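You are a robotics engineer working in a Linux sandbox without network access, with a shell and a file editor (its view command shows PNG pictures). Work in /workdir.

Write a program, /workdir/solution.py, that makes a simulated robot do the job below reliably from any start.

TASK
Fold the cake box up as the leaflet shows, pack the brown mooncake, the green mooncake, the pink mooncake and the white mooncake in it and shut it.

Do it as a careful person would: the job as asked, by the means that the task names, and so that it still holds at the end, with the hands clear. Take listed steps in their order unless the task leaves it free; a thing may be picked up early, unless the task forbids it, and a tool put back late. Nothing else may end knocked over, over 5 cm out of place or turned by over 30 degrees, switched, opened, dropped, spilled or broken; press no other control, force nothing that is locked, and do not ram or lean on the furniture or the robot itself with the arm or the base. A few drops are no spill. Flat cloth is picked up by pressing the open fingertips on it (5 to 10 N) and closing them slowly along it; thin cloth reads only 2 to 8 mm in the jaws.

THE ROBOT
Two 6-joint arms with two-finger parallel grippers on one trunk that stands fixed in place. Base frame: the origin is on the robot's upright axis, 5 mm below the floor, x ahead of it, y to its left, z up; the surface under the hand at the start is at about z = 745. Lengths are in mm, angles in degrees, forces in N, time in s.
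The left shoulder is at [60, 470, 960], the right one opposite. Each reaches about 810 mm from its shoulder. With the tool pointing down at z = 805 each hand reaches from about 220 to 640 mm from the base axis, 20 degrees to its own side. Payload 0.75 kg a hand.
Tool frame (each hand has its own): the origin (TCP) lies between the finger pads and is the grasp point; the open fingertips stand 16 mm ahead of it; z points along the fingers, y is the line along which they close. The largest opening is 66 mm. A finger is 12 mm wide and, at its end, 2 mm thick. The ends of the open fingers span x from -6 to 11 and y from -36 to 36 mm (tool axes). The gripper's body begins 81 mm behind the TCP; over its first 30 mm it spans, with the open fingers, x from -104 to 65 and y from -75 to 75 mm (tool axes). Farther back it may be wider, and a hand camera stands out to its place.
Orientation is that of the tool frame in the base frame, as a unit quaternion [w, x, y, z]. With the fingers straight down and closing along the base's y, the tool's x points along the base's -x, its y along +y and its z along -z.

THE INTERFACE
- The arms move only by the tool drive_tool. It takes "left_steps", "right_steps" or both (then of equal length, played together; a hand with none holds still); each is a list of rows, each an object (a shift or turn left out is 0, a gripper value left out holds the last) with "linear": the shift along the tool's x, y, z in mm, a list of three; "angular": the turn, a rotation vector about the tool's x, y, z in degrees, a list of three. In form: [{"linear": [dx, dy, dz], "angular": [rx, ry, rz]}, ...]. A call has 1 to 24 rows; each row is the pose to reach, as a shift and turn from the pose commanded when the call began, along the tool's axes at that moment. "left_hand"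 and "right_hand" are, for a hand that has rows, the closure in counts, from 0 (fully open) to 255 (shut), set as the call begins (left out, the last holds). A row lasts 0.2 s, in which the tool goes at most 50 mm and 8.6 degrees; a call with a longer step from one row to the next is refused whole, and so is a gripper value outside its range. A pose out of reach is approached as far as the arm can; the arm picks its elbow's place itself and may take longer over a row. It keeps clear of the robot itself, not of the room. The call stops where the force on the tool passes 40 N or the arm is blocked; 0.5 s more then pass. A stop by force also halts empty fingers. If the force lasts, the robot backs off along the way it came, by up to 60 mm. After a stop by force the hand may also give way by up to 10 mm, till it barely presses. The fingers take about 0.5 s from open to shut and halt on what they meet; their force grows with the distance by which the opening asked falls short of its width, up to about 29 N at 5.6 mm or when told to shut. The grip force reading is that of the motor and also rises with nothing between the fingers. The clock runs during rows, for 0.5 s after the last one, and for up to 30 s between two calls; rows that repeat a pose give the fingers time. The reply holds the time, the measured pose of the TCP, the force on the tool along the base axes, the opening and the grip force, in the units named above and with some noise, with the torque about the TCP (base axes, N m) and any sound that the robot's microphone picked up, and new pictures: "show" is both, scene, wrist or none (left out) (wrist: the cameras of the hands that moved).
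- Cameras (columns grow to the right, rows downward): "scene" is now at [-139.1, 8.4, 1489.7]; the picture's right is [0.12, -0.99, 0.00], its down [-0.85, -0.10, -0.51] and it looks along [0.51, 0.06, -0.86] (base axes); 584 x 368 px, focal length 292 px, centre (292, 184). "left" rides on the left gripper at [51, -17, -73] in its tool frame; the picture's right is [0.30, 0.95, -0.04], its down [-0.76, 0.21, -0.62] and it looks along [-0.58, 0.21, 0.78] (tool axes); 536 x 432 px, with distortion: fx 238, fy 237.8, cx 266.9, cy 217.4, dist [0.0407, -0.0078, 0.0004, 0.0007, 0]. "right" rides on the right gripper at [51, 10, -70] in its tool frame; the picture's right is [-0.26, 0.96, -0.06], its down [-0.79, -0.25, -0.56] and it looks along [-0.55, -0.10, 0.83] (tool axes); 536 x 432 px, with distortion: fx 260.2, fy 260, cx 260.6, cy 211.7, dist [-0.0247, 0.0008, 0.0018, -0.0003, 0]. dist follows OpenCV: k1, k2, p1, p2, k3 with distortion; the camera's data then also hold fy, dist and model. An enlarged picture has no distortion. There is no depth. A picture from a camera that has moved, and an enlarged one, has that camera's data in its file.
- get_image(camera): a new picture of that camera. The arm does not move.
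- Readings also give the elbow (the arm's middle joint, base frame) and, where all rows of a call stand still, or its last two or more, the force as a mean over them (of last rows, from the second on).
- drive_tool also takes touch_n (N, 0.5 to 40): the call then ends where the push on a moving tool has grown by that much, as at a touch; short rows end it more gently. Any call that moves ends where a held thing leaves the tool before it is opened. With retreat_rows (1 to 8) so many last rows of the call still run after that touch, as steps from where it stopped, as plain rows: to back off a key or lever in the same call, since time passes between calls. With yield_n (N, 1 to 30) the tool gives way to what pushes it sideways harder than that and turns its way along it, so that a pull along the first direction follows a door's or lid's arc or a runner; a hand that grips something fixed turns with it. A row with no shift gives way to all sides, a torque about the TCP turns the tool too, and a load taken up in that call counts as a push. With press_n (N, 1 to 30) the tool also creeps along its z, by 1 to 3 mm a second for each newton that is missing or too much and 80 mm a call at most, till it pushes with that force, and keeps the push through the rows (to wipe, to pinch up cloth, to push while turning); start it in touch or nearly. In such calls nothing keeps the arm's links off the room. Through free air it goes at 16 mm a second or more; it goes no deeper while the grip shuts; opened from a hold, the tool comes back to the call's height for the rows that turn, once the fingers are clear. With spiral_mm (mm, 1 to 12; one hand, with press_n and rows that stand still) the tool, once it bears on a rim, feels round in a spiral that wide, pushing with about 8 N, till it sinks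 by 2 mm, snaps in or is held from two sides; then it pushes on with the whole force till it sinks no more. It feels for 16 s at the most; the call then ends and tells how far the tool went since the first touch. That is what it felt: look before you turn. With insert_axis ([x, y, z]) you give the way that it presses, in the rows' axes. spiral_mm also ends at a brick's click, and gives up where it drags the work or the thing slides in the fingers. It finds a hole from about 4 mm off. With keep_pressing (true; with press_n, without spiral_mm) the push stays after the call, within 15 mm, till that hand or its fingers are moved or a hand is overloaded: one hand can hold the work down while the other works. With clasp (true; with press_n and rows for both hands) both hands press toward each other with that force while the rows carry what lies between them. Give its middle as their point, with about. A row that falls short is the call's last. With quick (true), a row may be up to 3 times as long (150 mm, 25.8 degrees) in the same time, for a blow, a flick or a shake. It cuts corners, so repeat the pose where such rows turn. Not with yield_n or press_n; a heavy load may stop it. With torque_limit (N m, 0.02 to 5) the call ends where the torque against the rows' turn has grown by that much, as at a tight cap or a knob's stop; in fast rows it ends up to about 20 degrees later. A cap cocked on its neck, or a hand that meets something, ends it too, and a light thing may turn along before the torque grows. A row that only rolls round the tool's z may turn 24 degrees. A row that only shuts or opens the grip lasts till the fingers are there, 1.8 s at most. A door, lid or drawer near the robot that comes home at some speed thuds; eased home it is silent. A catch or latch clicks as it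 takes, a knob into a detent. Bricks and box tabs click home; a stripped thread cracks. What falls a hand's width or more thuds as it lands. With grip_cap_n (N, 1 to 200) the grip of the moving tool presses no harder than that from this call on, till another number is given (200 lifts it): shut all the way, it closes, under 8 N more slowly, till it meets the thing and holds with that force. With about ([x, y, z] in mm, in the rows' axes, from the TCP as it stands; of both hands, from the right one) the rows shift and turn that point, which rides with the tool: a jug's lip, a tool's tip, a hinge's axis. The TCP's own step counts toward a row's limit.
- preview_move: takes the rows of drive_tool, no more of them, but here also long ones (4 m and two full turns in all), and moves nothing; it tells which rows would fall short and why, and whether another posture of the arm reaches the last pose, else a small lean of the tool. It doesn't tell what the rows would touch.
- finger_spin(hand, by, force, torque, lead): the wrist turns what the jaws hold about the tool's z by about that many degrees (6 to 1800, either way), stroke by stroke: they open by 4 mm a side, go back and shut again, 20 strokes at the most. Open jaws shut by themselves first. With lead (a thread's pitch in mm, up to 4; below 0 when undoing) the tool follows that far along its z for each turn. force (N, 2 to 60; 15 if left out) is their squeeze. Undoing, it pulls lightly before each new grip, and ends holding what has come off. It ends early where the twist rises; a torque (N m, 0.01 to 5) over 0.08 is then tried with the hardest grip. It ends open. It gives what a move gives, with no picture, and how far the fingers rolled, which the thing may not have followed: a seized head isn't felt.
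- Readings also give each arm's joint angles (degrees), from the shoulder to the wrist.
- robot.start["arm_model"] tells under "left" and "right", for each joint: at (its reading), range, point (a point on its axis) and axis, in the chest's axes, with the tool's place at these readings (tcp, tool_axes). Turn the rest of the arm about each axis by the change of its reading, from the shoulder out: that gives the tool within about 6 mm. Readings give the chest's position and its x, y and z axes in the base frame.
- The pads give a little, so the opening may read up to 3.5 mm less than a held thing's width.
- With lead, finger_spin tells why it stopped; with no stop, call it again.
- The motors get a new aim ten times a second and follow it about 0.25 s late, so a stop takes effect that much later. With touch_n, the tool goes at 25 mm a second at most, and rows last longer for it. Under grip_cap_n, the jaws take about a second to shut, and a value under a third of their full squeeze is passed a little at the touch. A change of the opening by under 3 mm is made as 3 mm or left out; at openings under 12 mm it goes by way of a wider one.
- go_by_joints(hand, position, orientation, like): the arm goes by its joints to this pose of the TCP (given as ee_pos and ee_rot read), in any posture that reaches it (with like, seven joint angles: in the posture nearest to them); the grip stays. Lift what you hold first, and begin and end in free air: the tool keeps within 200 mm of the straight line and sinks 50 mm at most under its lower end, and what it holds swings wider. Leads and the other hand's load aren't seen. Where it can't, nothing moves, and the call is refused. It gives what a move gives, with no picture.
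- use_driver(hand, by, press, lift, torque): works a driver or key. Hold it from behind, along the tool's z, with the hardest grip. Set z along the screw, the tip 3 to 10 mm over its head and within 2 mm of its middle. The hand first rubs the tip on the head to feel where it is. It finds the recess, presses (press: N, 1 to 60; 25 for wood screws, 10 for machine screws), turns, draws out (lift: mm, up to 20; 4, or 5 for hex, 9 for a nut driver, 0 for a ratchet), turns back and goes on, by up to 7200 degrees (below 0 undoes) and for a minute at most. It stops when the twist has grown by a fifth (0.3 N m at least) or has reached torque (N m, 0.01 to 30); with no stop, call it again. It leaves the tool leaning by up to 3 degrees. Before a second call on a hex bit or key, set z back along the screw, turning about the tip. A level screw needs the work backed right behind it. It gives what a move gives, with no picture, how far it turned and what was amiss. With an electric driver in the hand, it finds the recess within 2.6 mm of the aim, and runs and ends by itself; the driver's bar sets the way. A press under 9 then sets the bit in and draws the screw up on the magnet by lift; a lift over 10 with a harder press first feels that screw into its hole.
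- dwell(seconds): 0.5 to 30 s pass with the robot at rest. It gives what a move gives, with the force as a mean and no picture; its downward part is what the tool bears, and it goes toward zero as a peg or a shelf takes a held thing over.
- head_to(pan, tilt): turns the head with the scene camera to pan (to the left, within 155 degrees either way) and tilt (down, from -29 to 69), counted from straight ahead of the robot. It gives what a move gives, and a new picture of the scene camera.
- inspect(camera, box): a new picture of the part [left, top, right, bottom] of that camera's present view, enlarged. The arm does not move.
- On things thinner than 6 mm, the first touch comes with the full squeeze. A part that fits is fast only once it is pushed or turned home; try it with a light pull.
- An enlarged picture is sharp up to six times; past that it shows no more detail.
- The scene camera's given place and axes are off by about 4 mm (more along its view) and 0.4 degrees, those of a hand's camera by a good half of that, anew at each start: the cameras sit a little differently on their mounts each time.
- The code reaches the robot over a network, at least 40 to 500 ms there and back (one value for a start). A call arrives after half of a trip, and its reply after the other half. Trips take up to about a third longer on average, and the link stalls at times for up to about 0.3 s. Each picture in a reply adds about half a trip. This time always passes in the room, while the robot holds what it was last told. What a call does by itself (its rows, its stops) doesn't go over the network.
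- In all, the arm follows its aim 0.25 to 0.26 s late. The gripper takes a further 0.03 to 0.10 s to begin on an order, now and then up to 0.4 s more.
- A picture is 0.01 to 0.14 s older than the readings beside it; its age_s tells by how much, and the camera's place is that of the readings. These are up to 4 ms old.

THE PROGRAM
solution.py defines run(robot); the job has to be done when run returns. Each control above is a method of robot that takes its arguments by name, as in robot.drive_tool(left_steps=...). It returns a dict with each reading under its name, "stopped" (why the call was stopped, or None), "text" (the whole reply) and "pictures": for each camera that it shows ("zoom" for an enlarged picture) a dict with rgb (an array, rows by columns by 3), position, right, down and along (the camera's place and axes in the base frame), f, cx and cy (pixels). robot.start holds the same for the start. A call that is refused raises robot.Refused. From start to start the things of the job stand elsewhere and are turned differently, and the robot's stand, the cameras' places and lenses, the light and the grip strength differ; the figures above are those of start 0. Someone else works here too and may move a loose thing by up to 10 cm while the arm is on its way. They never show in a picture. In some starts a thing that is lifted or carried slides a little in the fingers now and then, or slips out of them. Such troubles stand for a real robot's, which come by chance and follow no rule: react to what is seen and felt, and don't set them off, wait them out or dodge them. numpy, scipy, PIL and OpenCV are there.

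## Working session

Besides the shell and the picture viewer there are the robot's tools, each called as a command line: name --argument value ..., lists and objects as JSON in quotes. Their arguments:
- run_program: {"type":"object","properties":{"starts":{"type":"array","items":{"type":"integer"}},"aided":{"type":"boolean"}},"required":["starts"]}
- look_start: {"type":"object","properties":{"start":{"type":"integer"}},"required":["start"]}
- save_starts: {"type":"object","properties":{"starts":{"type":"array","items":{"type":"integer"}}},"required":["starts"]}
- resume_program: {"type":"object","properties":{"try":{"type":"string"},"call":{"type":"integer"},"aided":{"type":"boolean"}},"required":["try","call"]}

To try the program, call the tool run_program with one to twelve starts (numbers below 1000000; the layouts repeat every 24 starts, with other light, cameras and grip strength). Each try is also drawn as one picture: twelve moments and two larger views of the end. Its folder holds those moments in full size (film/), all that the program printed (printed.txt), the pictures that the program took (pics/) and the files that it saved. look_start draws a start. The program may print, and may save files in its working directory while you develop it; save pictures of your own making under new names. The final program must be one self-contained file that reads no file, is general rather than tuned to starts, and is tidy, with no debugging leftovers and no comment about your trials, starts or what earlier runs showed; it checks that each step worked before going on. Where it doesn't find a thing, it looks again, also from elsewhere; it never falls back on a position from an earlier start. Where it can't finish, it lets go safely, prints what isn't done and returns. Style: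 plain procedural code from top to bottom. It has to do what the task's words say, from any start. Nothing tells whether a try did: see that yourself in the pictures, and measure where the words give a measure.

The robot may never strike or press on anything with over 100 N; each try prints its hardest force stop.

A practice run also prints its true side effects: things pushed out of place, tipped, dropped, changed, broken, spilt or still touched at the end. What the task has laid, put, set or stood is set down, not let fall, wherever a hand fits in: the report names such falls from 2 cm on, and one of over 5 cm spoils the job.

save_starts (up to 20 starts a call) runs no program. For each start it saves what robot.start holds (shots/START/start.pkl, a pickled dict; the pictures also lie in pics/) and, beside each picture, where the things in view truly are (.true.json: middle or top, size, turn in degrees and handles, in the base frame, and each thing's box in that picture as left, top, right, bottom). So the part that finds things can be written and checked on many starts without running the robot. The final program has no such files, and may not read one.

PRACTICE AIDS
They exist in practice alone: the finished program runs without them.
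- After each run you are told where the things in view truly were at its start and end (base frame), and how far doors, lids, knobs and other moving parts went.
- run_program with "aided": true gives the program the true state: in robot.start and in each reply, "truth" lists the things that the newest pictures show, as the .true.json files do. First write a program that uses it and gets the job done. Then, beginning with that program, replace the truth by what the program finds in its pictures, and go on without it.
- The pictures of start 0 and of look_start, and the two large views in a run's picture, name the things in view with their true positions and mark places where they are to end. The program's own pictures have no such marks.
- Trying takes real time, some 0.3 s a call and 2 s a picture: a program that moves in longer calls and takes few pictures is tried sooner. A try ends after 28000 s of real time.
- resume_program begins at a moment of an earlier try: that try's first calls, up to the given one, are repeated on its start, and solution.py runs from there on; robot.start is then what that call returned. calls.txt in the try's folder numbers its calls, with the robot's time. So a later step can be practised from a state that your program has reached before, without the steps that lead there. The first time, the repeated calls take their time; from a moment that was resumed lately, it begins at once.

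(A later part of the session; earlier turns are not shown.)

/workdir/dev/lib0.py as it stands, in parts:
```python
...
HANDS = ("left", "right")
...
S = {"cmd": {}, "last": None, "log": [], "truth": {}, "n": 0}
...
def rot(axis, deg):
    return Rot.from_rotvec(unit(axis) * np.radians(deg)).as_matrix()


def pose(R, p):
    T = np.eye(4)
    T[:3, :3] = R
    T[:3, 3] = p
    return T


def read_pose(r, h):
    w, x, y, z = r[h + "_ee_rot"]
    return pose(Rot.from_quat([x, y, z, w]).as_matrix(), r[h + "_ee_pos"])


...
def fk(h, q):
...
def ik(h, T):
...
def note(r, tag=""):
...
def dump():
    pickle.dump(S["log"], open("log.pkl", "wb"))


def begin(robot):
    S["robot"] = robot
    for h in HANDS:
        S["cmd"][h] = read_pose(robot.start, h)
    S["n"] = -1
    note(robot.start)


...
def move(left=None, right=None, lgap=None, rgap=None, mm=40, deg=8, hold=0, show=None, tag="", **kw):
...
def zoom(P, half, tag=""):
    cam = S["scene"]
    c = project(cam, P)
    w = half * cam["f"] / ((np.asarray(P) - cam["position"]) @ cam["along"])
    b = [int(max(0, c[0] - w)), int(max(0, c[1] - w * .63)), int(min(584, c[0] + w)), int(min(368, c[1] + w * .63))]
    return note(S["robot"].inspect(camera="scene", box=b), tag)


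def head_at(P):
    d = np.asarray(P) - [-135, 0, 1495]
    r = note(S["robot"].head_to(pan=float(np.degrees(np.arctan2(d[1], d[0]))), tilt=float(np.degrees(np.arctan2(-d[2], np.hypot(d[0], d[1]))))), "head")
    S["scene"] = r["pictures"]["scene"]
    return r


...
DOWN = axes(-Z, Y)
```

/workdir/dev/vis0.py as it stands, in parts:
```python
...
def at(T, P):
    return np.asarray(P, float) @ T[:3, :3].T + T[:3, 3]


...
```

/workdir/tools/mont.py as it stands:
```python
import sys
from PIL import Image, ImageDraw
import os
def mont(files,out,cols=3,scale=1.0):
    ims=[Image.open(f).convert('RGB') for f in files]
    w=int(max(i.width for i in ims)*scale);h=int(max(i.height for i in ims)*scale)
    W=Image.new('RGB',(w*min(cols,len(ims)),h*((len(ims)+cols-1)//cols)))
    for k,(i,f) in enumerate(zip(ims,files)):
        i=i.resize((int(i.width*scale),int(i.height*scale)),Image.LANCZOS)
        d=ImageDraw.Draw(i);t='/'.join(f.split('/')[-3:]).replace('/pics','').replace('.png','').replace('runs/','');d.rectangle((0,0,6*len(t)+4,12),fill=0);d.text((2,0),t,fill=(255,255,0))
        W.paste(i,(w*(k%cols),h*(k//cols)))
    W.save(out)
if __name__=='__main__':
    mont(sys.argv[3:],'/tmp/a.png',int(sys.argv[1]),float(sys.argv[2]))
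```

View /tmp/a.png

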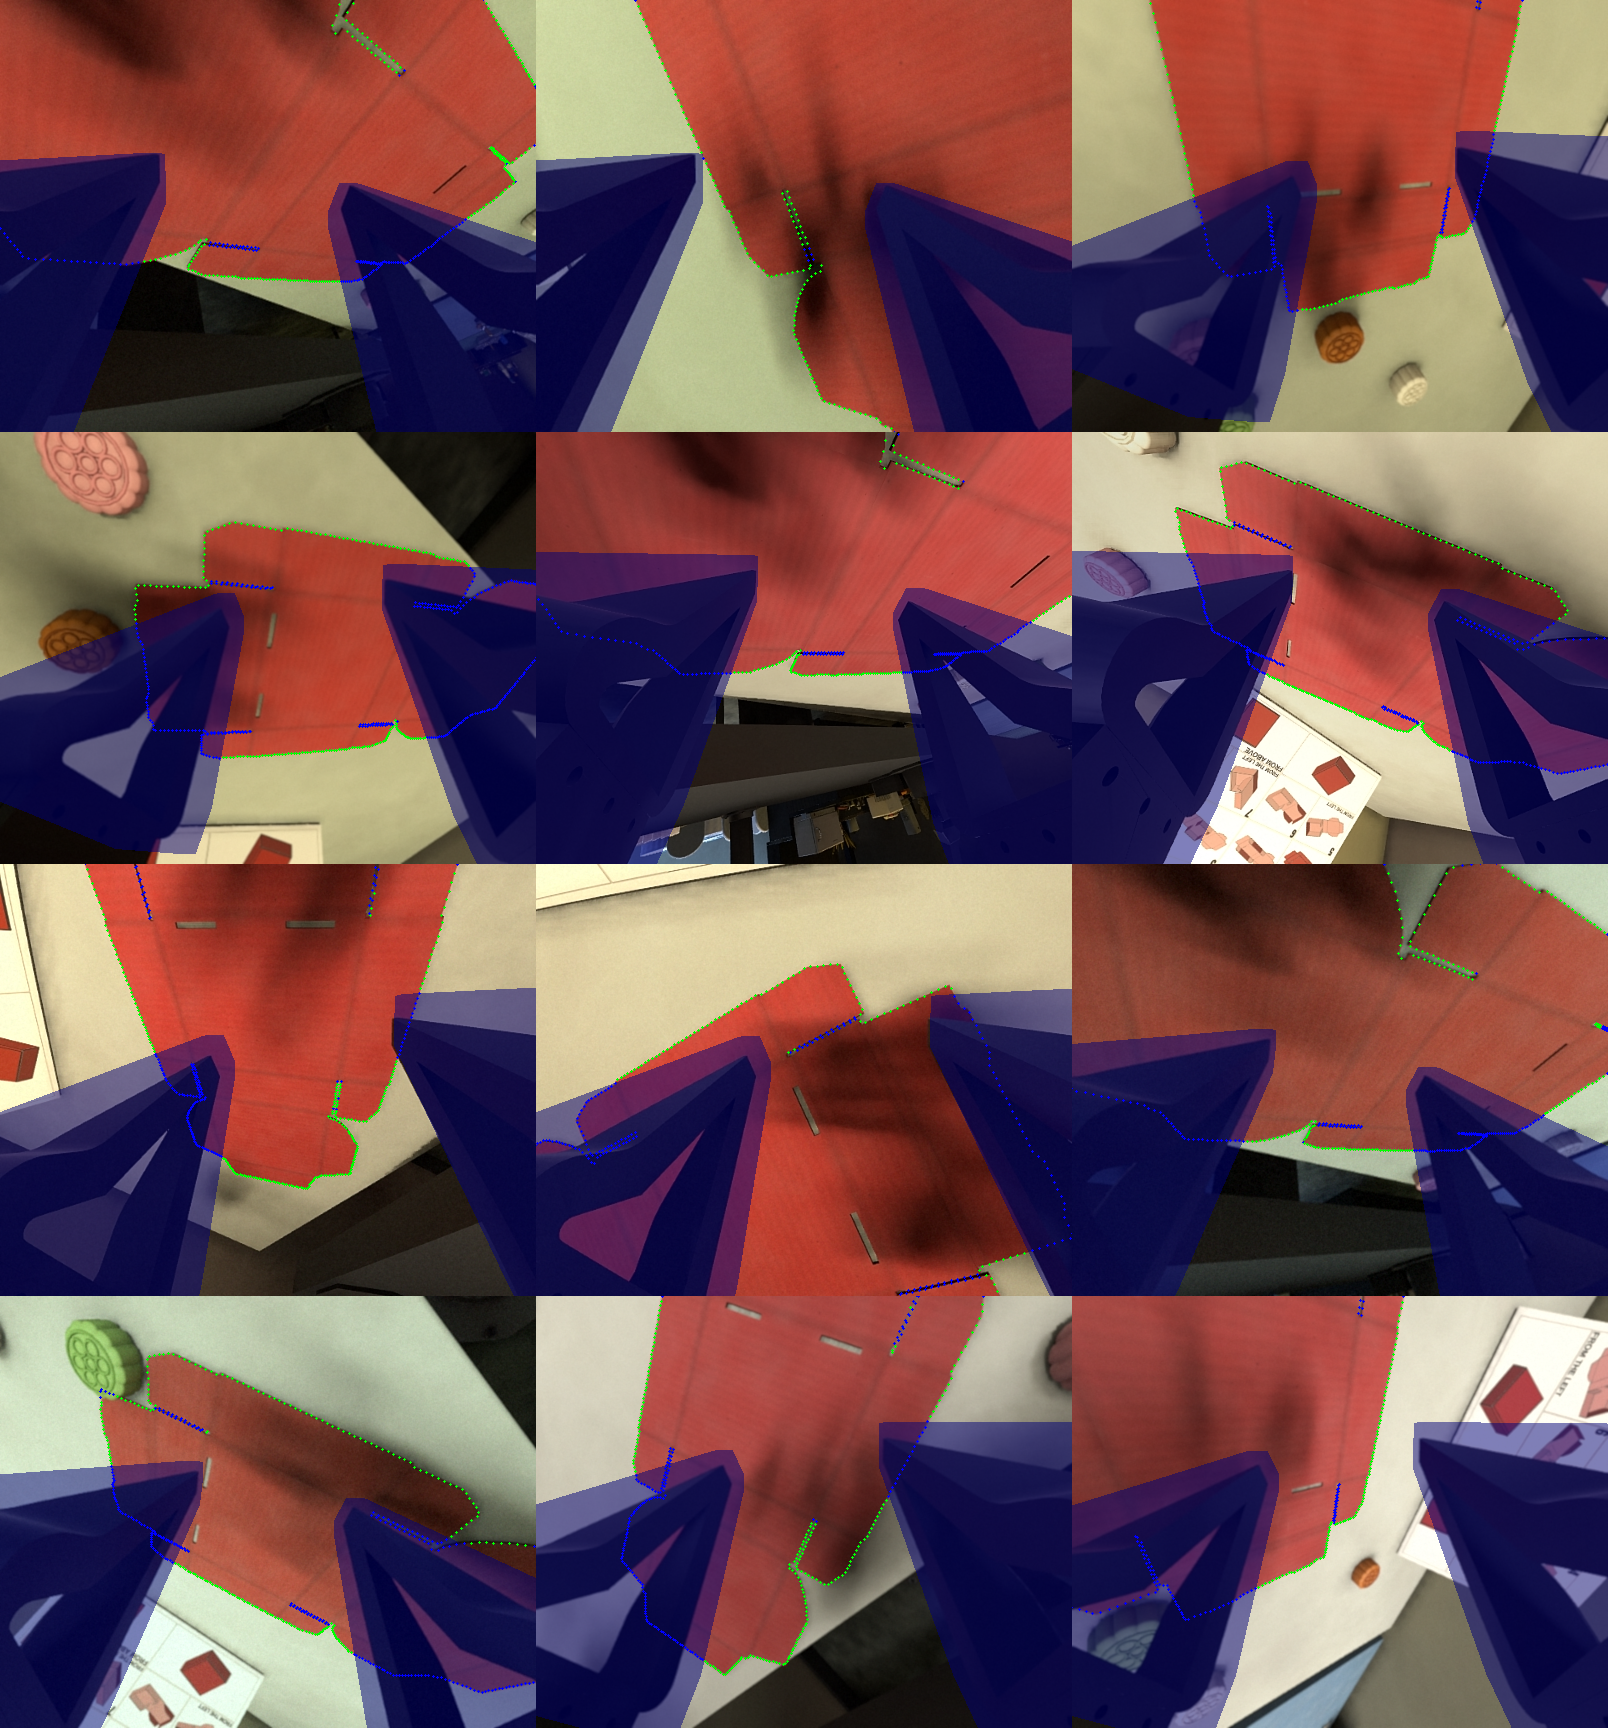

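```bash
cd /workdir; cat > dev/lib1.py <<'E'

TIP = pose(np.eye(3), [2.5, 0, 16])
OFF = {"left": np.array([-0.72, -0.14, 0.02, 1.65, 0.66, 3.93]), "right": np.array([-0.23, -0.36, 0.03, 0.82, 0.44, 1.11])}
BIAS = {h: np.zeros(3) for h in HANDS}
SHORT = {'left side': 'LS', 'right side': 'RS', 'left front ear': 'LF', 'right front ear': 'RF', 'left back ear': 'LB', 'right back ear': 'RB', 'front wall': 'FW', 'wall top': 'WT',
         'inner wall': 'IW', 'back wall': 'BW', 'lid': 'LID', 'left lid wing': 'LW', 'right lid wing': 'RW', 'lid flap': 'FL'}


def tool(az, tilt, roll):
    return rot(Z, az) @ rot(Y, -tilt) @ DOWN @ rot(Z, roll)


def to_cmd(h, T):
    q, d = ik(h, T @ np.linalg.inv(TIP))
    if d > 600 or abs(q[5]) > 172 or abs(q[3]) > 172 or q[4] > 124:
        print('  LIMIT', h, q, d)
    C = fk(h, q - OFF[h])[0]
    C[:3, 3] += BIAS[h]
    return C


def tip(h):
    return fk(h, ik(h, read_pose(S["last"], h))[0] + OFF[h])[0] @ TIP


def boxpose():
    b = S['truth']['cake box']
    return pose(rot(Z, b['yaw']), [b['centre'][0], b['centre'][1], S['B'][2, 3]])


def report(tag):
    r = S['last']
    b = S['truth']['cake box']
    s = f"{S['n']:3d} {tag:10s} " + ' '.join(f"{v}{S['truth'][k]['now']:.0f}" + ('' if S['truth'][k]['n'] == S['n'] else '?') for k, v in SHORT.items() if k in S['truth'] and abs(S['truth'][k]['now']) > .5)
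    s += f" | box {at(np.linalg.inv(S['B']), b['centre'])} {b['yaw']} t{b['tilt']}"
    for h in HANDS:
        p = at(np.linalg.inv(S['B']), tip(h)[:3, 3])
        if p[2] < 200:
            s += f" | {h[0]} {p} g{r[h + '_finger_gap']:.0f}/{r[h + '_grip_force']:.0f} F{np.array(r[h + '_force']) @ S['B'][:3, :3]}"
    snd = [l for l in r['text'].split('\n') if 'sound' in l or 'heard' in l]
    print(s, *snd)


def go(left=None, right=None, tag='', joint=False, look=False, **kw):
    a = {}
    for h, w in (("left", left), ("right", right)):
        if w is not None:
            a[h] = [to_cmd(h, S['B'] @ T) for T in (w if isinstance(w, list) else [w])]
            if joint:
                q0, q = ik(h, S['cmd'][h])[0], ik(h, a[h][-1])[0]
                a[h] = [fk(h, q0 + (q - q0) * u)[0] for u in np.linspace(0, 1, 6)[1:]]
    r = move(tag=tag, **a, **kw)
    if r['stopped']:
        for h in a:
            S['cmd'][h] = read_pose(r, h)
    if look:
        zoom(at(S['B'], S.get('eye', [0, 0, 20])), S.get('wide', 230))
    report(tag)
    return r


def settle(h, T):
    BIAS[h] += (S['B'] @ T)[:3, 3] - tip(h)[:3, 3]
    go(**{h: T}, tag='settle')


def P(R, x, y, z, fy=0):
    return pose(R, np.array([x, y, z]) - fy * R[:, 1])
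E
cat > dev/e3.py <<'E'

def run(robot):
    begin(robot)
    S['B']=pose(rot(Z,14.15),[416.3,22.2,752.2])
    head_at([400,0,800])
    Rl=tool(-70,30,0)
    Rr=tool(0,35,-90)
    go(left=P(Rl,20,30,100),right=P(Rr,-146,-20,100,33*np.sign(-Rr[2,1])),lgap=0,joint=True,tag='up')
    f=33*np.sign(-Rr[2,1])
    go(left=P(Rl,20,30,10),right=P(Rr,-146,-20,10,f),tag='low')
    settle('left',P(Rl,20,30,10));settle('right',P(Rr,-146,-20,10,f))
    for z in (4,0,-3,-6,-9):
        go(left=P(Rl,20,30,z),tag=f'press{z}',hold=2)
    for z in (2,0,-2,-4,-6):
        go(right=P(Rr,-146,-20,z,f),tag=f'down{z}',hold=2)
    S['eye']=[-80,0,20];S['wide']=180
    for x in (-140,-136,-132,-128):
        go(right=P(Rr,x,-20,-4,f),tag=f'in{x}',hold=2,look=x>-135)
    for x,z in ((-128,0),(-128,4),(-127,10),(-124,18),(-118,26),(-105,32),(-95,35)):
        go(right=P(Rr,x,-20,z,f),tag=f'lift{z}',mm=3,look=True)
    go(right=P(Rr,-135,-20,35,f),tag=f'back',mm=10,look=True)
    for x in (-88,-75,-62,-50):
        go(right=P(Rr,x,-20,32 if x<-70 else 25,f),tag=f'push{x}',mm=6,look=True)
        go(right=P(Rr,-135,-20,32,f),tag=f'back',mm=10,look=True)
    note(robot.dwell(seconds=10));go(right=P(Rr,-135,-20,32,f),tag=f'wait',look=True)
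    dump()
E
cat > tools/mk.sh <<'E'
cd /workdir; cat dev/lib0.py dev/vis0.py dev/lib1.py dev/$1.py > solution.py
E
sh tools/mk.sh e3
```

```text
(no output)
```

run_program --starts '[12]' --aided true

```text
start 12: the program ran to its end; ended at 77 s after 56 calls; force stops 0; side effects: cake box is still touched; picture: runs/006_start12/film.png
truly, at the start (base frame, mm): cake box middle [416.0, 22.0, 751.0], turned 14.0 degrees; brown mooncake middle [438.0, -201.0, 764.0], turned 20.0 degrees; cake box inside top [416.0, 24.0, 752.0], turned 14.0 degrees; green mooncake middle [343.0, -290.0, 764.0], turned -156.0 degrees; pink mooncake middle [315.0, -201.0, 764.0], turned 108.0 degrees; white mooncake middle [564.0, -297.0, 764.0], turned 137.0 degrees; cake box left side middle [308.0, -5.0, 751.0], turned to 0.0 degrees (shut 90.0, open 0.0); cake box left back ear middle [283.0, 94.0, 751.0], turned to 0.0 degrees (shut 90.0, open 0.0); cake box back wall middle [391.0, 121.0, 751.0], turned to -0.0 degrees (shut 90.0, open 0.0); cake box left front ear middle [333.0, -105.0, 751.0], turned to -0.0 degrees (shut 90.0, open 0.0); cake box front wall middle [441.0, -77.0, 751.0], turned to -0.0 degrees (shut 90.0, open 0.0); cake box wall top middle [449.0, -105.0, 751.0], turned to -0.0 degrees (shut 90.0, open 0.0); cake box right side middle [525.0, 50.0, 751.0], turned to -0.0 degrees (shut 90.0, open 0.0); cake box inner wall middle [455.0, -132.0, 751.0], turned to -0.0 degrees (shut 90.0, open 0.0); cake box left lid wing middle [268.0, 194.0, 751.0], turned to 0.0 degrees (shut 90.0, open 0.0); cake box right back ear middle [500.0, 148.0, 751.0], turned to 0.0 degrees (shut 90.0, open 0.0)
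truly, at the end (base frame, mm): cake box middle [422.0, 18.0, 751.0], turned 14.0 degrees; brown mooncake middle [438.0, -201.0, 764.0], turned 20.0 degrees; cake box inside top [421.0, 19.0, 752.0], turned 14.0 degrees; green mooncake middle [343.0, -290.0, 764.0], turned -156.0 degrees; pink mooncake middle [315.0, -201.0, 764.0], turned 108.0 degrees; white mooncake middle [564.0, -297.0, 764.0], turned 137.0 degrees; cake box left side middle [313.0, -10.0, 751.0], turned to 0.0 degrees (shut 90.0, open 0.0); cake box back wall middle [397.0, 117.0, 751.0], turned to 0.0 degrees (shut 90.0, open 0.0); cake box right side middle [530.0, 45.0, 751.0], turned to 0.0 degrees (shut 90.0, open 0.0); cake box left front ear middle [338.0, -109.0, 751.0], turned to 0.0 degrees (shut 90.0, open 0.0); cake box right back ear middle [505.0, 144.0, 751.0], turned to 0.0 degrees (shut 90.0, open 0.0); cake box left back ear middle [288.0, 89.0, 751.0], turned to 0.0 degrees (shut 90.0, open 0.0); cake box front wall middle [447.0, -82.0, 751.0], turned to -0.0 degrees (shut 90.0, open 0.0); cake box lid middle [373.0, 211.0, 751.0], turned to -0.0 degrees (shut 90.0, open 0.0); cake box right front ear middle [555.0, -54.0, 751.0], turned to 0.0 degrees (shut 90.0, open 0.0); cake box wall top middle [454.0, -110.0, 751.0], turned to 0.0 degrees (shut 90.0, open 0.0)
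truly, parts that move: cake box left side turns from 90 (shut) to 0 (open) degrees: 0 at the start, 0 to 0 on the way, 0 at the end; cake box left back ear turns from 90 (shut) to 0 (open) degrees: 0 at the start, 0 to 0 on the way, 0 at the end; cake box back wall turns from 90 (shut) to 0 (open) degrees: -0 at the start, -0 to -0 on the way, 0 at the end; cake box left front ear turns from 90 (shut) to 0 (open) degrees: -0 at the start, -0 to -0 on the way, 0 at the end; cake box front wall turns from 90 (shut) to 0 (open) degrees: -0 at the start, -0 to -0 on the way, -0 at the end; cake box wall top turns from 90 (shut) to 0 (open) degrees: -0 at the start, -0 to -0 on the way, 0 at the end; cake box right side turns from 90 (shut) to 0 (open) degrees: -0 at the start, -0 to -0 on the way, 0 at the end; cake box inner wall turns from 90 (shut) to 0 (open) degrees: -0 at the start, -0 to -0 on the way, 0 at the end
 24.4  3.3] g0/15 F[-4.5  7.3 14.6] | r [-110.7  -17.    17.4] g66/0 F[-13.5 -11.5  13.6]
 23 lift0       | box [ 3.5 -5.2 -1.2] 14.0 t0 | l [24.3 24.3  3.4] g0/15 F[-4.5  6.6 15.4] | r [-110.   -16.6   17.3] g66/0 F[-8.3 -6.5  6.5]
 25 lift4       | box [ 3.5 -5.2 -1.2] 14.0 t0 | l [24.3 24.3  3.4] g0/15 F[-4.8  7.8 14.9] | r [-110.   -16.7   17.2] g66/0 F[-6.6 -3.4  1.1]
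 27 lift10      | box [ 3.5 -5.2 -1.2] 14.0 t0 | l [24.3 24.1  3.4] g0/15 F[-5.1  7.5 16. ] | r [-106.6  -21.2   17.2] g66/0 F[-0.6  2.7 -5. ]
 29 lift18      | box [ 3.5 -5.2 -1.2] 14.0 t0 | l [24.3 24.1  3.5] g0/15 F[-3.7  6.8 14.4] | r [-102.8  -26.    23.4] g66/0 F[-1.   0.2 -6.3]
 31 lift26      | box [ 3.5 -5.2 -1.2] 14.0 t0 | l [24.3 24.1  3.5] g0/15 F[-4.2  6.5 14.7] | r [-96.5 -24.   29.6] g66/0 F[ 0.4  0.1 -5.8]
 33 lift32      | box [ 3.5 -5.2 -1.2] 14.0 t0 | l [24.3 24.   3.5] g0/15 F[-5.6  7.1 13.9] | r [-83.4 -22.1  39. ] g66/0 F[-2.4 -0.8 -3.4]
 35 lift35      | box [ 3.5 -5.2 -1.2] 14.0 t0 | l [24.4 24.   3.5] g0/16 F[-4.6  6.1 14.8] | r [-73.7 -22.   45. ] g66/0 F[-2.9 -3.2 -3.7]
 37 back        | box [ 3.5 -5.2 -1.2] 14.0 t0 | l [24.4 24.   3.5] g0/16 F[-5.2  6.  14.4] | r [-106.   -23.9   43. ] g66/0 F[ 6.5  7.7 -5.5]
 39 push-88     | box [ 3.5 -5.2 -1.2] 14.0 t0 | l [24.4 24.   3.5] g0/15 F[-4.5  6.5 13.6] | r [-64.5 -21.2  49.5] g66/0 F[-6.8 -6.9  2.9]
 41 back        | box [ 4.5 -5.5 -1.2] 14.0 t0 | l [24.4 24.   3.5] g0/15 F[-4.1  7.  14.9] | r [-107.1  -23.8   39.5] g66/0 F[ 7.3  8.4 -5.5]
 43 push-75     | box [ 4.5 -5.5 -1.2] 14.0 t0 | l [24.5 24.   3.5] g0/15 F[-4.9  6.7 14.9] | r [-52.  -20.7  49.6] g66/0 F[-6.6 -7.2  2.4]
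 45 back        | box [ 4.5 -5.5 -1.2] 14.0 t0 | l [24.5 23.8  3.5] g0/15 F[-3.9  6.6 15. ] | r [-105.7  -24.3   40.6] g66/0 F[ 7.   8.8 -5.6]
 47 push-62     | box [ 4.5 -5.5 -1.2] 14.0 t0 | l [24.5 23.8  3.5] g0/15 F[-3.8  6.2 15.2] | r [-37.7 -20.7  42.3] g66/0 F[-7.3 -7.8  3.1]
 49 back        | box [ 4.5 -5.5 -1.2] 14.0 t0 | l [24.5 23.8  3.5] g0/15 F[-4.3  6.  13.6] | r [-107.2  -23.    40.3] g66/0 F[ 5.9  9.4 -5.5]
 51 push-50     | box [ 4.5 -5.5 -1.2] 14.0 t0 | l [24.5 23.8  3.5] g0/15 F[-4.4  6.4 13.8] | r [-26.8 -20.4  42.6] g66/0 F[-7.1 -8.8  3.1]
 53 back        | box [ 4.5 -5.5 -1.2] 14.0 t0 | l [24.6 23.9  3.5] g0/15 F[-3.8  5.6 14.7] | r [-106.2  -23.8   39.1] g66/0 F[ 7.   7.9 -5.6]
 56 wait        | box [ 4.5 -5.5 -1.2] 14.0 t0 | l [24.6 23.8  3.6] g0/15 F[-4.5  6.  13.9] | r [-106.2  -23.9   39.2] g66/0 F[ 5.5  8.6 -4.7]
```

```bash
cd /workdir; d=$(ls -d runs/* | tail -1); head -22 $d/printed.txt; python3 tools/mont.py 4 .75 $d/pics/*zoom.png
```

```text
  2 up          | box [-0.3 -0.1 -1.2] 14.0 t0 | l [16.9 28.3 94.3] g0/16 F[  6.  -11.7  -2.8] | r [-115.2  -22.5  121. ] g66/0 F[-1.  -0.7  3.2]
  3 low         | box [-0.3 -0.1 -1.2] 14.0 t0 | l [18.7 26.7 17.8] g0/16 F[ 0.7 -2.5  3.9] | r [-112.9  -22.5   32.9] g66/0 F[1.3 1.6 2.7]
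  4 settle      | box [-0.3 -0.1 -1.2] 14.0 t0 | l [20.9 28.5  9.6] g0/15 F[ 0.5 -2.2  4.3] | r [-113.4  -22.7   31.6] g66/0 F[-2.5 -1.2  2.4]
  5 settle      | box [-0.3 -0.1 -1.2] 14.0 t0 | l [20.9 28.5  9.6] g0/15 F[ 0.2 -1.2  2.9] | r [-114.9  -22.1   30.3] g66/0 F[-0.9 -2.4  2.8]
  6 press4      | box [-0.3 -0.1 -1.2] 14.0 t0 | l [20.6 29.4  3.8] g0/16 F[-2.5  2.3  4.4] | r [-115.   -22.    30.3] g66/0 F[ 0.4 -1.6  3. ]
  7 press0      | box [ 1.4 -1.6 -1.2] 14.0 t0 | l [21.3 28.1  3.6] g0/16 F[-4.1  4.1  9.2] | r [-115.   -22.    30.3] g66/0 F[-0.2 -1.4  2.6]
  8 press-3     | box [ 1.4 -1.6 -1.2] 14.0 t0 | l [21.8 27.6  3.5] g0/15 F[-5.   7.6 12.3] | r [-115.   -22.    30.3] g66/0 F[-0.1 -1.4  3.1]
  9 press-6     | box [ 2.1 -2.8 -1.2] 14.0 t0 | l [22.8 26.4  3.6] g0/15 F[-6.9  8.7 15.8] | r [-115.   -22.    30.3] g66/0 F[ 0.1 -1.4  2.8]
 10 press-9     | box [ 3.5 -5.2 -1.2] 14.0 t0 | l [23.8 24.9  3.4] g0/15 F[-5.5  8.  16.6] | r [-115.   -22.    30.3] g66/0 F[-0.7 -1.9  4.5]
 11 down2       | box [ 3.5 -5.2 -1.2] 14.0 t0 | l [23.9 24.8  3.4] g0/16 F[-4.9  8.1 16.8] | r [-115.3  -22.2   23.1] g66/0 F[ 0.1 -2.3  3.6]
 12 down0       | box [ 3.5 -5.2 -1.2] 14.0 t0 | l [24.  24.7  3.4] g0/14 F[-5.9  8.4 15.4] | r [-115.5  -22.1   19.7] g66/0 F[-0.6 -1.4  3.7]
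 13 down-2      | box [ 3.5 -5.2 -1.2] 14.0 t0 | l [24.  24.7  3.4] g0/16 F[-4.9  8.7 16.5] | r [-115.5  -22.1   18. ] g66/0 F[-0.7 -2.1  4.4]
 14 down-4      | box [ 3.5 -5.2 -1.2] 14.0 t0 | l [24.1 24.6  3.4] g0/16 F[-5.6  7.4 15.9] | r [-115.3  -22.    17.3] g66/0 F[-2.2 -2.1  5. ]
 15 down-6      | box [ 3.5 -5.2 -1.2] 14.0 t0 | l [24.2 24.6  3.4] g0/15 F[-5.4  8.1 15.4] | r [-115.2  -21.9   17.3] g66/0 F[-1.5 -1.1  9.9]
 16 in-140      | box [ 3.5 -5.2 -1.2] 14.0 t0 | l [24.2 24.6  3.4] g0/15 F[-4.3  7.  16.2] | r [-115.2  -21.7   17.3] g66/0 F[-7.7 -7.9  6.5]
 17 in-136      | box [ 3.5 -5.2 -1.2] 14.0 t0 | l [24.3 24.6  3.4] g0/15 F[-5.4  7.5 16.1] | r [-115.1  -21.3   17.5] g66/0 F[-11.4 -12.3  11.2]
 19 in-132      | box [ 3.5 -5.2 -1.2] 14.0 t0 | l [24.3 24.5  3.3] g0/15 F[-4.6  6.9 15.5] | r [-113.5  -19.9   17.4] g66/0 F[-13.5 -13.6  14. ]
 21 in-128      | box [ 3.5 -5.2 -1.2] 14.0 t0 | l [24.3 24.4  3.3] g0/15 F[-4.5  7.3 14.6] | r [-110.7  -17.    17.4] g66/0 F[-13.5 -11.5  13.6]
 23 lift0       | box [ 3.5 -5.2 -1.2] 14.0 t0 | l [24.3 24.3  3.4] g0/15 F[-4.5  6.6 15.4] | r [-110.   -16.6   17.3] g66/0 F[-8.3 -6.5  6.5]
 25 lift4       | box [ 3.5 -5.2 -1.2] 14.0 t0 | l [24.3 24.3  3.4] g0/15 F[-4.8  7.8 14.9] | r [-110.   -16.7   17.2] g66/0 F[-6.6 -3.4  1.1]
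 27 lift10      | box [ 3.5 -5.2 -1.2] 14.0 t0 | l [24.3 24.1  3.4] g0/15 F[-5.1  7.5 16. ] | r [-106.6  -21.2   17.2] g66/0 F[-0.6  2.7 -5. ]
 29 lift18      | box [ 3.5 -5.2 -1.2] 14.0 t0 | l [24.3 24.1  3.5] g0/15 F[-3.7  6.8 14.4] | r [-102.8  -26.    23.4] g66/0 F[-1.   0.2 -6.3]
```

View /tmp/a.png

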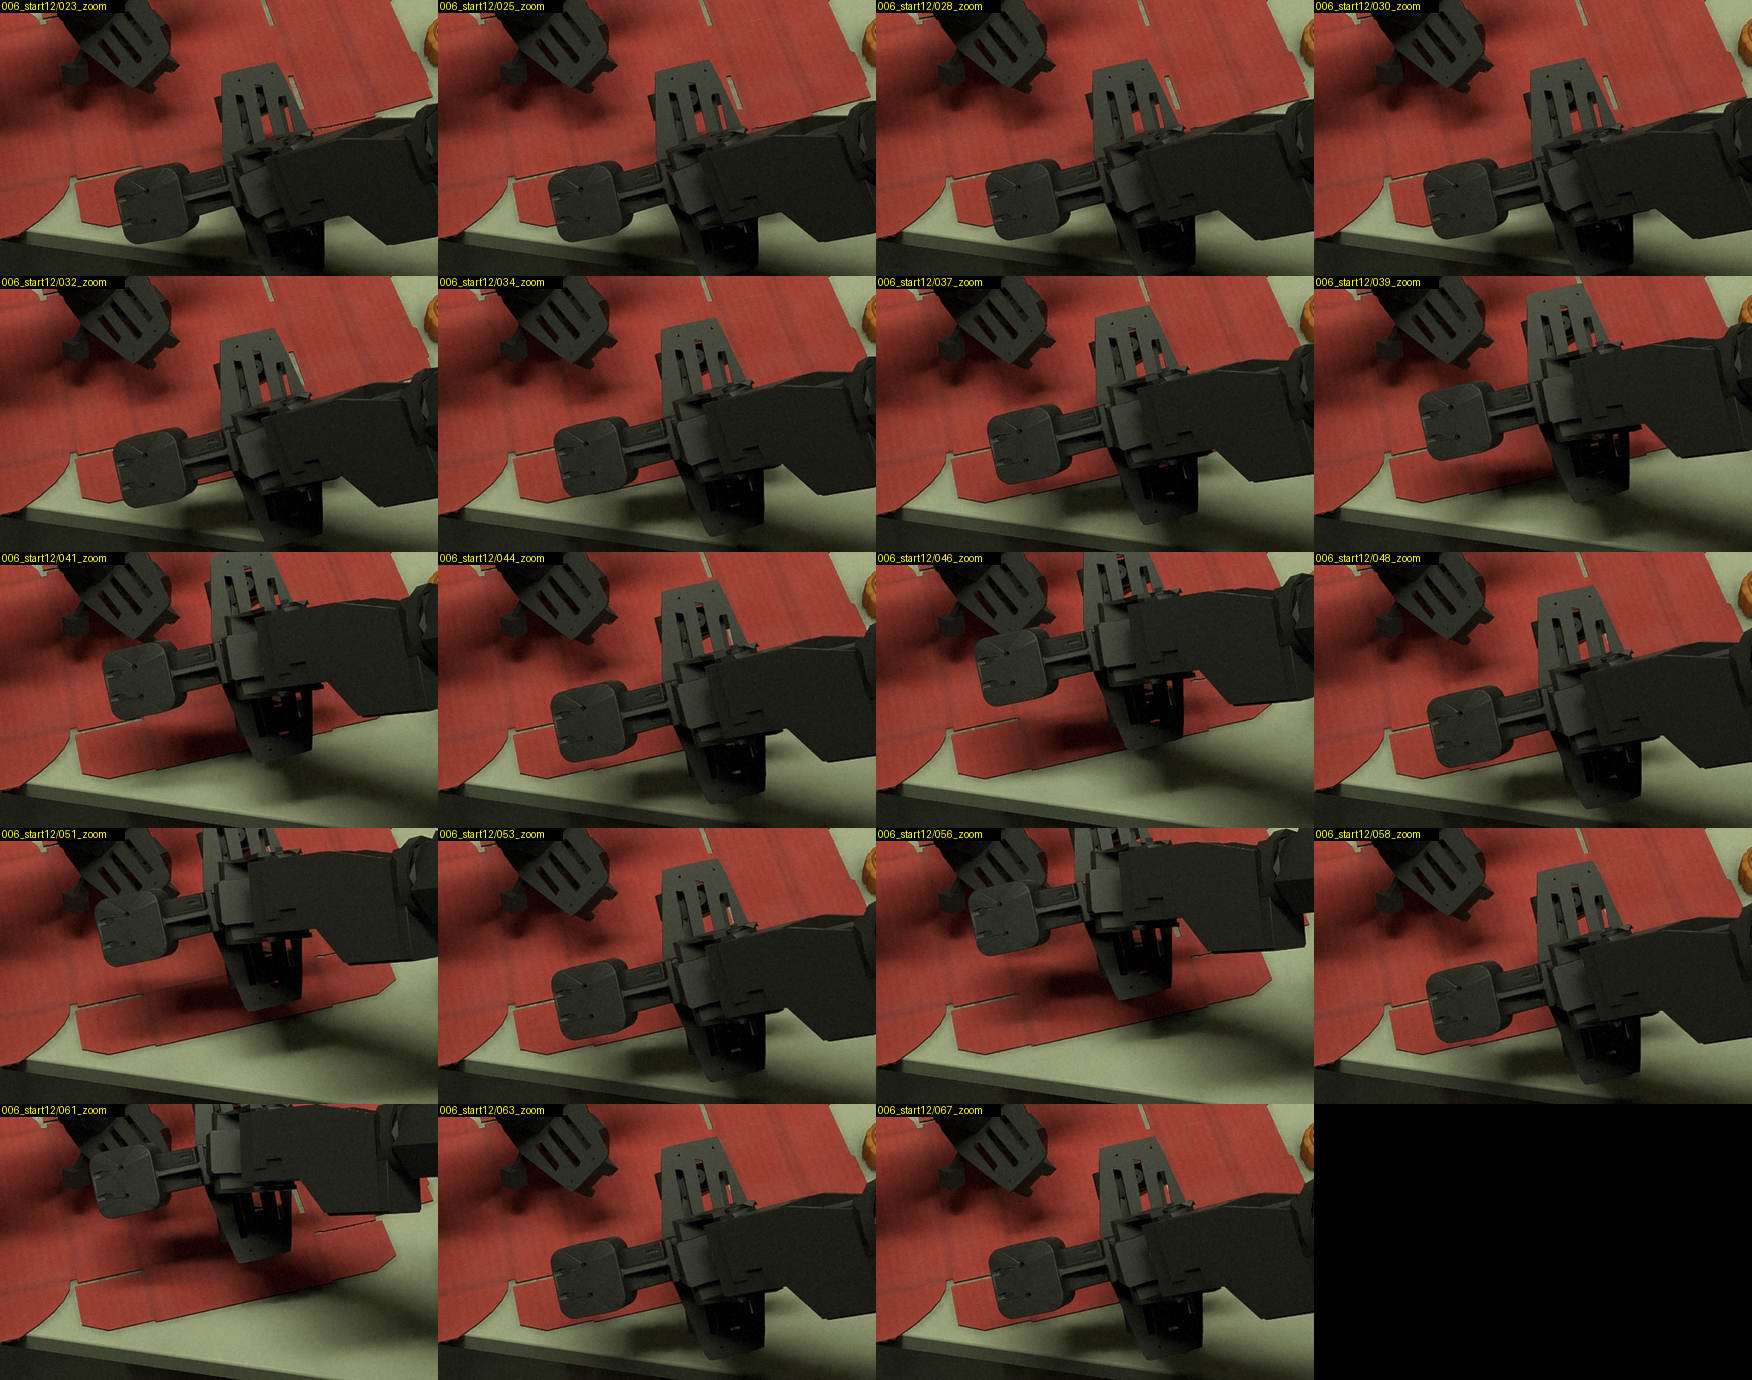

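```bash
cd /workdir; cat > dev/e4.py <<'E'

def run(robot):
    begin(robot)
    S['B']=pose(rot(Z,14.15),[416.3,22.2,752.2])
    head_at([400,0,800])
    R0=tool(-90,0,0)
    def Q(th,z,g,x=-77): return P(rot(Y,th)@R0,x,0,z,g/2)
    go(left=Q(-2.6,100,66),joint=True,tag='up')
    go(left=Q(-2.6,20,66),tag='low')
    settle('left',Q(-2.6,20,66))
    S['eye']=[-80,0,20];S['wide']=180
    for z in (10,4,0,-3,-5):
        go(left=Q(-2.6,z,66),tag=f'press{z}',hold=2,mm=3)
    for g in (62,58):
        go(lgap=g,tag=f'close{g}',hold=2,show='wrist')
    for th in (5,10,15,20,30):
        go(left=Q(th,-5,58,-81),tag=f'roll{th}',deg=2,show='wrist')
    for g in (50,40,30,20,10,5):
        go(left=Q(30,-5,g,-81),lgap=g,tag=f'close{g}',hold=2,show='wrist')
    go(left=Q(30,-5,66,-81),lgap=66,tag=f'open',hold=2,show='wrist')
    go(left=Q(0,-5,66,-81),tag=f'unroll',hold=2,show='wrist')
    go(left=Q(0,80,66,-81),tag=f'up',hold=2,show='wrist',look=True)
    note(robot.dwell(seconds=10));report('wait')
    dump()
E
sh tools/mk.sh e4
```

```text
(no output)
```

run_program --starts '[12]' --aided true

```text
start 12: the program ran to its end; ended at 51 s after 27 calls; force stops 0; side effects: none; picture: runs/007_start12/film.png
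truly, at the start (base frame, mm): cake box middle [416.0, 22.0, 751.0], turned 14.0 degrees; brown mooncake middle [438.0, -201.0, 764.0], turned 20.0 degrees; cake box inside top [416.0, 24.0, 752.0], turned 14.0 degrees; green mooncake middle [343.0, -290.0, 764.0], turned -156.0 degrees; pink mooncake middle [315.0, -201.0, 764.0], turned 108.0 degrees; white mooncake middle [564.0, -297.0, 764.0], turned 137.0 degrees; cake box left side middle [308.0, -5.0, 751.0], turned to 0.0 degrees (shut 90.0, open 0.0); cake box left back ear middle [283.0, 94.0, 751.0], turned to 0.0 degrees (shut 90.0, open 0.0); cake box back wall middle [391.0, 121.0, 751.0], turned to -0.0 degrees (shut 90.0, open 0.0); cake box left front ear middle [333.0, -105.0, 751.0], turned to -0.0 degrees (shut 90.0, open 0.0); cake box front wall middle [441.0, -77.0, 751.0], turned to -0.0 degrees (shut 90.0, open 0.0); cake box wall top middle [449.0, -105.0, 751.0], turned to -0.0 degrees (shut 90.0, open 0.0); cake box right side middle [525.0, 50.0, 751.0], turned to -0.0 degrees (shut 90.0, open 0.0); cake box inner wall middle [455.0, -132.0, 751.0], turned to -0.0 degrees (shut 90.0, open 0.0); cake box left lid wing middle [268.0, 194.0, 751.0], turned to 0.0 degrees (shut 90.0, open 0.0); cake box right back ear middle [500.0, 148.0, 751.0], turned to 0.0 degrees (shut 90.0, open 0.0)
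truly, at the end (base frame, mm): cake box middle [415.0, 15.0, 751.0], turned 13.0 degrees; brown mooncake middle [438.0, -201.0, 764.0], turned 20.0 degrees; cake box inside top [414.0, 17.0, 752.0], turned 13.0 degrees; green mooncake middle [343.0, -290.0, 764.0], turned -156.0 degrees; pink mooncake middle [315.0, -201.0, 764.0], turned 108.0 degrees; white mooncake middle [564.0, -297.0, 764.0], turned 137.0 degrees; cake box left side middle [306.0, -10.0, 751.0], turned to 0.1 degrees (shut 90.0, open 0.0); cake box left back ear middle [283.0, 89.0, 751.0], turned to 0.1 degrees (shut 90.0, open 0.0); cake box left front ear middle [329.0, -110.0, 751.0], turned to 0.0 degrees (shut 90.0, open 0.0); cake box back wall middle [392.0, 115.0, 751.0], turned to 0.0 degrees (shut 90.0, open 0.0); cake box front wall middle [438.0, -84.0, 751.0], turned to 0.0 degrees (shut 90.0, open 0.0); cake box wall top middle [444.0, -112.0, 751.0], turned to -0.0 degrees (shut 90.0, open 0.0); cake box left lid wing middle [270.0, 190.0, 751.0], turned to 0.0 degrees (shut 90.0, open 0.0); cake box inner wall middle [451.0, -140.0, 751.0], turned to -0.0 degrees (shut 90.0, open 0.0); cake box lid middle [370.0, 210.0, 751.0], turned to -0.0 degrees (shut 90.0, open 0.0); cake box right side middle [524.0, 41.0, 751.0], turned to 0.0 degrees (shut 90.0, open 0.0)
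truly, parts that move: cake box left side turns from 90 (shut) to 0 (open) degrees: 0 at the start, 0 to 0.1 on the way, 0.1 at the end; cake box left back ear turns from 90 (shut) to 0 (open) degrees: 0 at the start, 0 to 0.1 on the way, 0.1 at the end; cake box back wall turns from 90 (shut) to 0 (open) degrees: -0 at the start, -0 to -0 on the way, 0 at the end; cake box left front ear turns from 90 (shut) to 0 (open) degrees: -0 at the start, -0 to -0 on the way, 0 at the end; cake box front wall turns from 90 (shut) to 0 (open) degrees: -0 at the start, -0 to -0 on the way, 0 at the end; cake box wall top turns from 90 (shut) to 0 (open) degrees: -0 at the start, -0 to -0 on the way, -0 at the end; cake box right side turns from 90 (shut) to 0 (open) degrees: -0 at the start, -0 to -0 on the way, 0 at the end; cake box inner wall turns from 90 (shut) to 0 (open) degrees: -0 at the start, -0 to -0 on the way, -0 at the end
  2 up          | box [-0.3 -0.1 -1.2] 14.0 t0 | l [-106.8   -2.   103.5] g66/0 F[ 2.2 -5.4  3. ]
  3 low         | box [-0.3 -0.1 -1.2] 14.0 t0 | l [-106.6   -2.6   27. ] g66/0 F[ 1.2 -1.3  2.9]
  4 settle      | box [-0.3 -0.1 -1.2] 14.0 t0 | l [-108.     0.2   17.7] g66/0 F[ 1.3 -2.9  3.9]
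  5 press10     | box [-0.3 -0.1 -1.2] 14.0 t0 | l [-108.9    1.7    6.5] g66/0 F[-0.4  4.5  3.5]
  6 press4      | box [-0.3 -0.1 -1.2] 14.0 t0 | l [-109.5    0.6    1. ] g66/0 F[1.5 2.3 2.7]
  7 press0      | box [-0.3 -0.1 -1.2] 14.0 t0 | l [-109.7    1.    -1.1] g66/0 F[0.  2.9 6.9]
  8 press-3     | box [-0.3 -0.1 -1.2] 14.0 t0 | l [-109.6    0.9   -1.1] g66/0 F[-1.   5.5 10.4]
  9 press-5     | box [-0.3 -0.1 -1.2] 14.0 t0 | l [-109.6    0.9   -1.1] g66/0 F[-0.8  6.8 12.5]
 10 close62     | box [-0.3 -0.1 -1.2] 14.0 t0 | l [-111.3    0.6   -1.4] g62/0 F[-1.3  2.2 11.9]
 11 close58     | box [-1.6 -0.8 -1.2] 14.0 t0 | l [-112.5    0.1   -1.4] g59/2 F[-1.4  4.  13.7]
 12 roll5       | box [-1.6 -0.8 -1.2] 14.0 t0 | l [-111.6   -0.6    2.5] g58/0 F[-5.1 15.  12.7]
 13 roll10      | box [-1.6 -0.8 -1.2] 14.0 t0 | l [-111.4   -0.6    5.1] g58/0 F[-4.  13.  10.9]
 14 roll15      | box [-1.8 -1.8 -1.2] 14.0 t0 | l [-110.5   -1.3    7.9] g58/0 F[-5.3 15.1 12.5]
 15 roll20      | box [-1.8 -1.8 -1.2] 14.0 t0 | l [-109.6   -1.4   10.3] g57/0 F[-5.3 14.2 11.3]
 16 roll30      | box [-1.8 -1.8 -1.2] 14.0 t0 | l [-107.3   -1.6   15. ] g57/0 F[-4.3 15.5 12.2]
 17 close50     | box [-3.  -2.5 -1.2] 14.0 t0 | l [-105.4   -1.9   13.3] g48/0 F[-6.9 16.2 13.1]
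 18 close40     | box [-5.2 -3.  -1.2] 14.0 t0 | l [-103.5   -2.3   10.7] g39/0 F[-7.2 17.1 12.3]
 19 close30     | box [-6.4 -3.7 -1.2] 14.0 t0 | l [-101.4   -2.5    8.2] g29/0 F[-7.  15.5 12.5]
 20 close20     | box [-8.6 -4.2 -1.2] 13.0 t0 | l [-98.8  -3.2   5.5] g18/0 F[-9.2 18.1 12.1]
 21 close10     | box [-8.8 -5.2 -1.2] 13.0 t0 | l [-95.7  -3.9   3. ] g8/0 F[-8.7 18.2 12.4]
 22 close5      | box [-8.1 -6.4 -1.2] 13.0 t0 | l [-93.5  -5.    1.9] g4/0 F[-6.5  8.2 10.8]
 23 open        | box [-3.5 -8.6 -1.2] 13.0 t0 | l [-114.    -7.    17.2] g64/0 F[  3.9 -13.6   9.3]
 24 unroll      | box [-3.5 -8.6 -1.2] 13.0 t0 | l [-118.8   -7.5    0. ] g65/0 F[-0.1 -8.1  8.3]
 26 up          | box [-3.  -6.7 -1.2] 13.0 t0 | l [-121.8    6.4   59.8] g66/0 F[ 0.2 -0.1 -5.4]
 27 wait        | box [-3.  -6.7 -1.2] 13.0 t0 | l [-121.8    6.3   59.9] g66/0 F[-0.4  1.  -5.5]
```

```bash
cd /workdir; d=$(ls -d runs/* | tail -1); python3 tools/mont.py 4 .7 $(ls $d/pics/*left.png | tail -n +2|tail -15) $d/pics/*zoom.png
```

```text
(no output)
```

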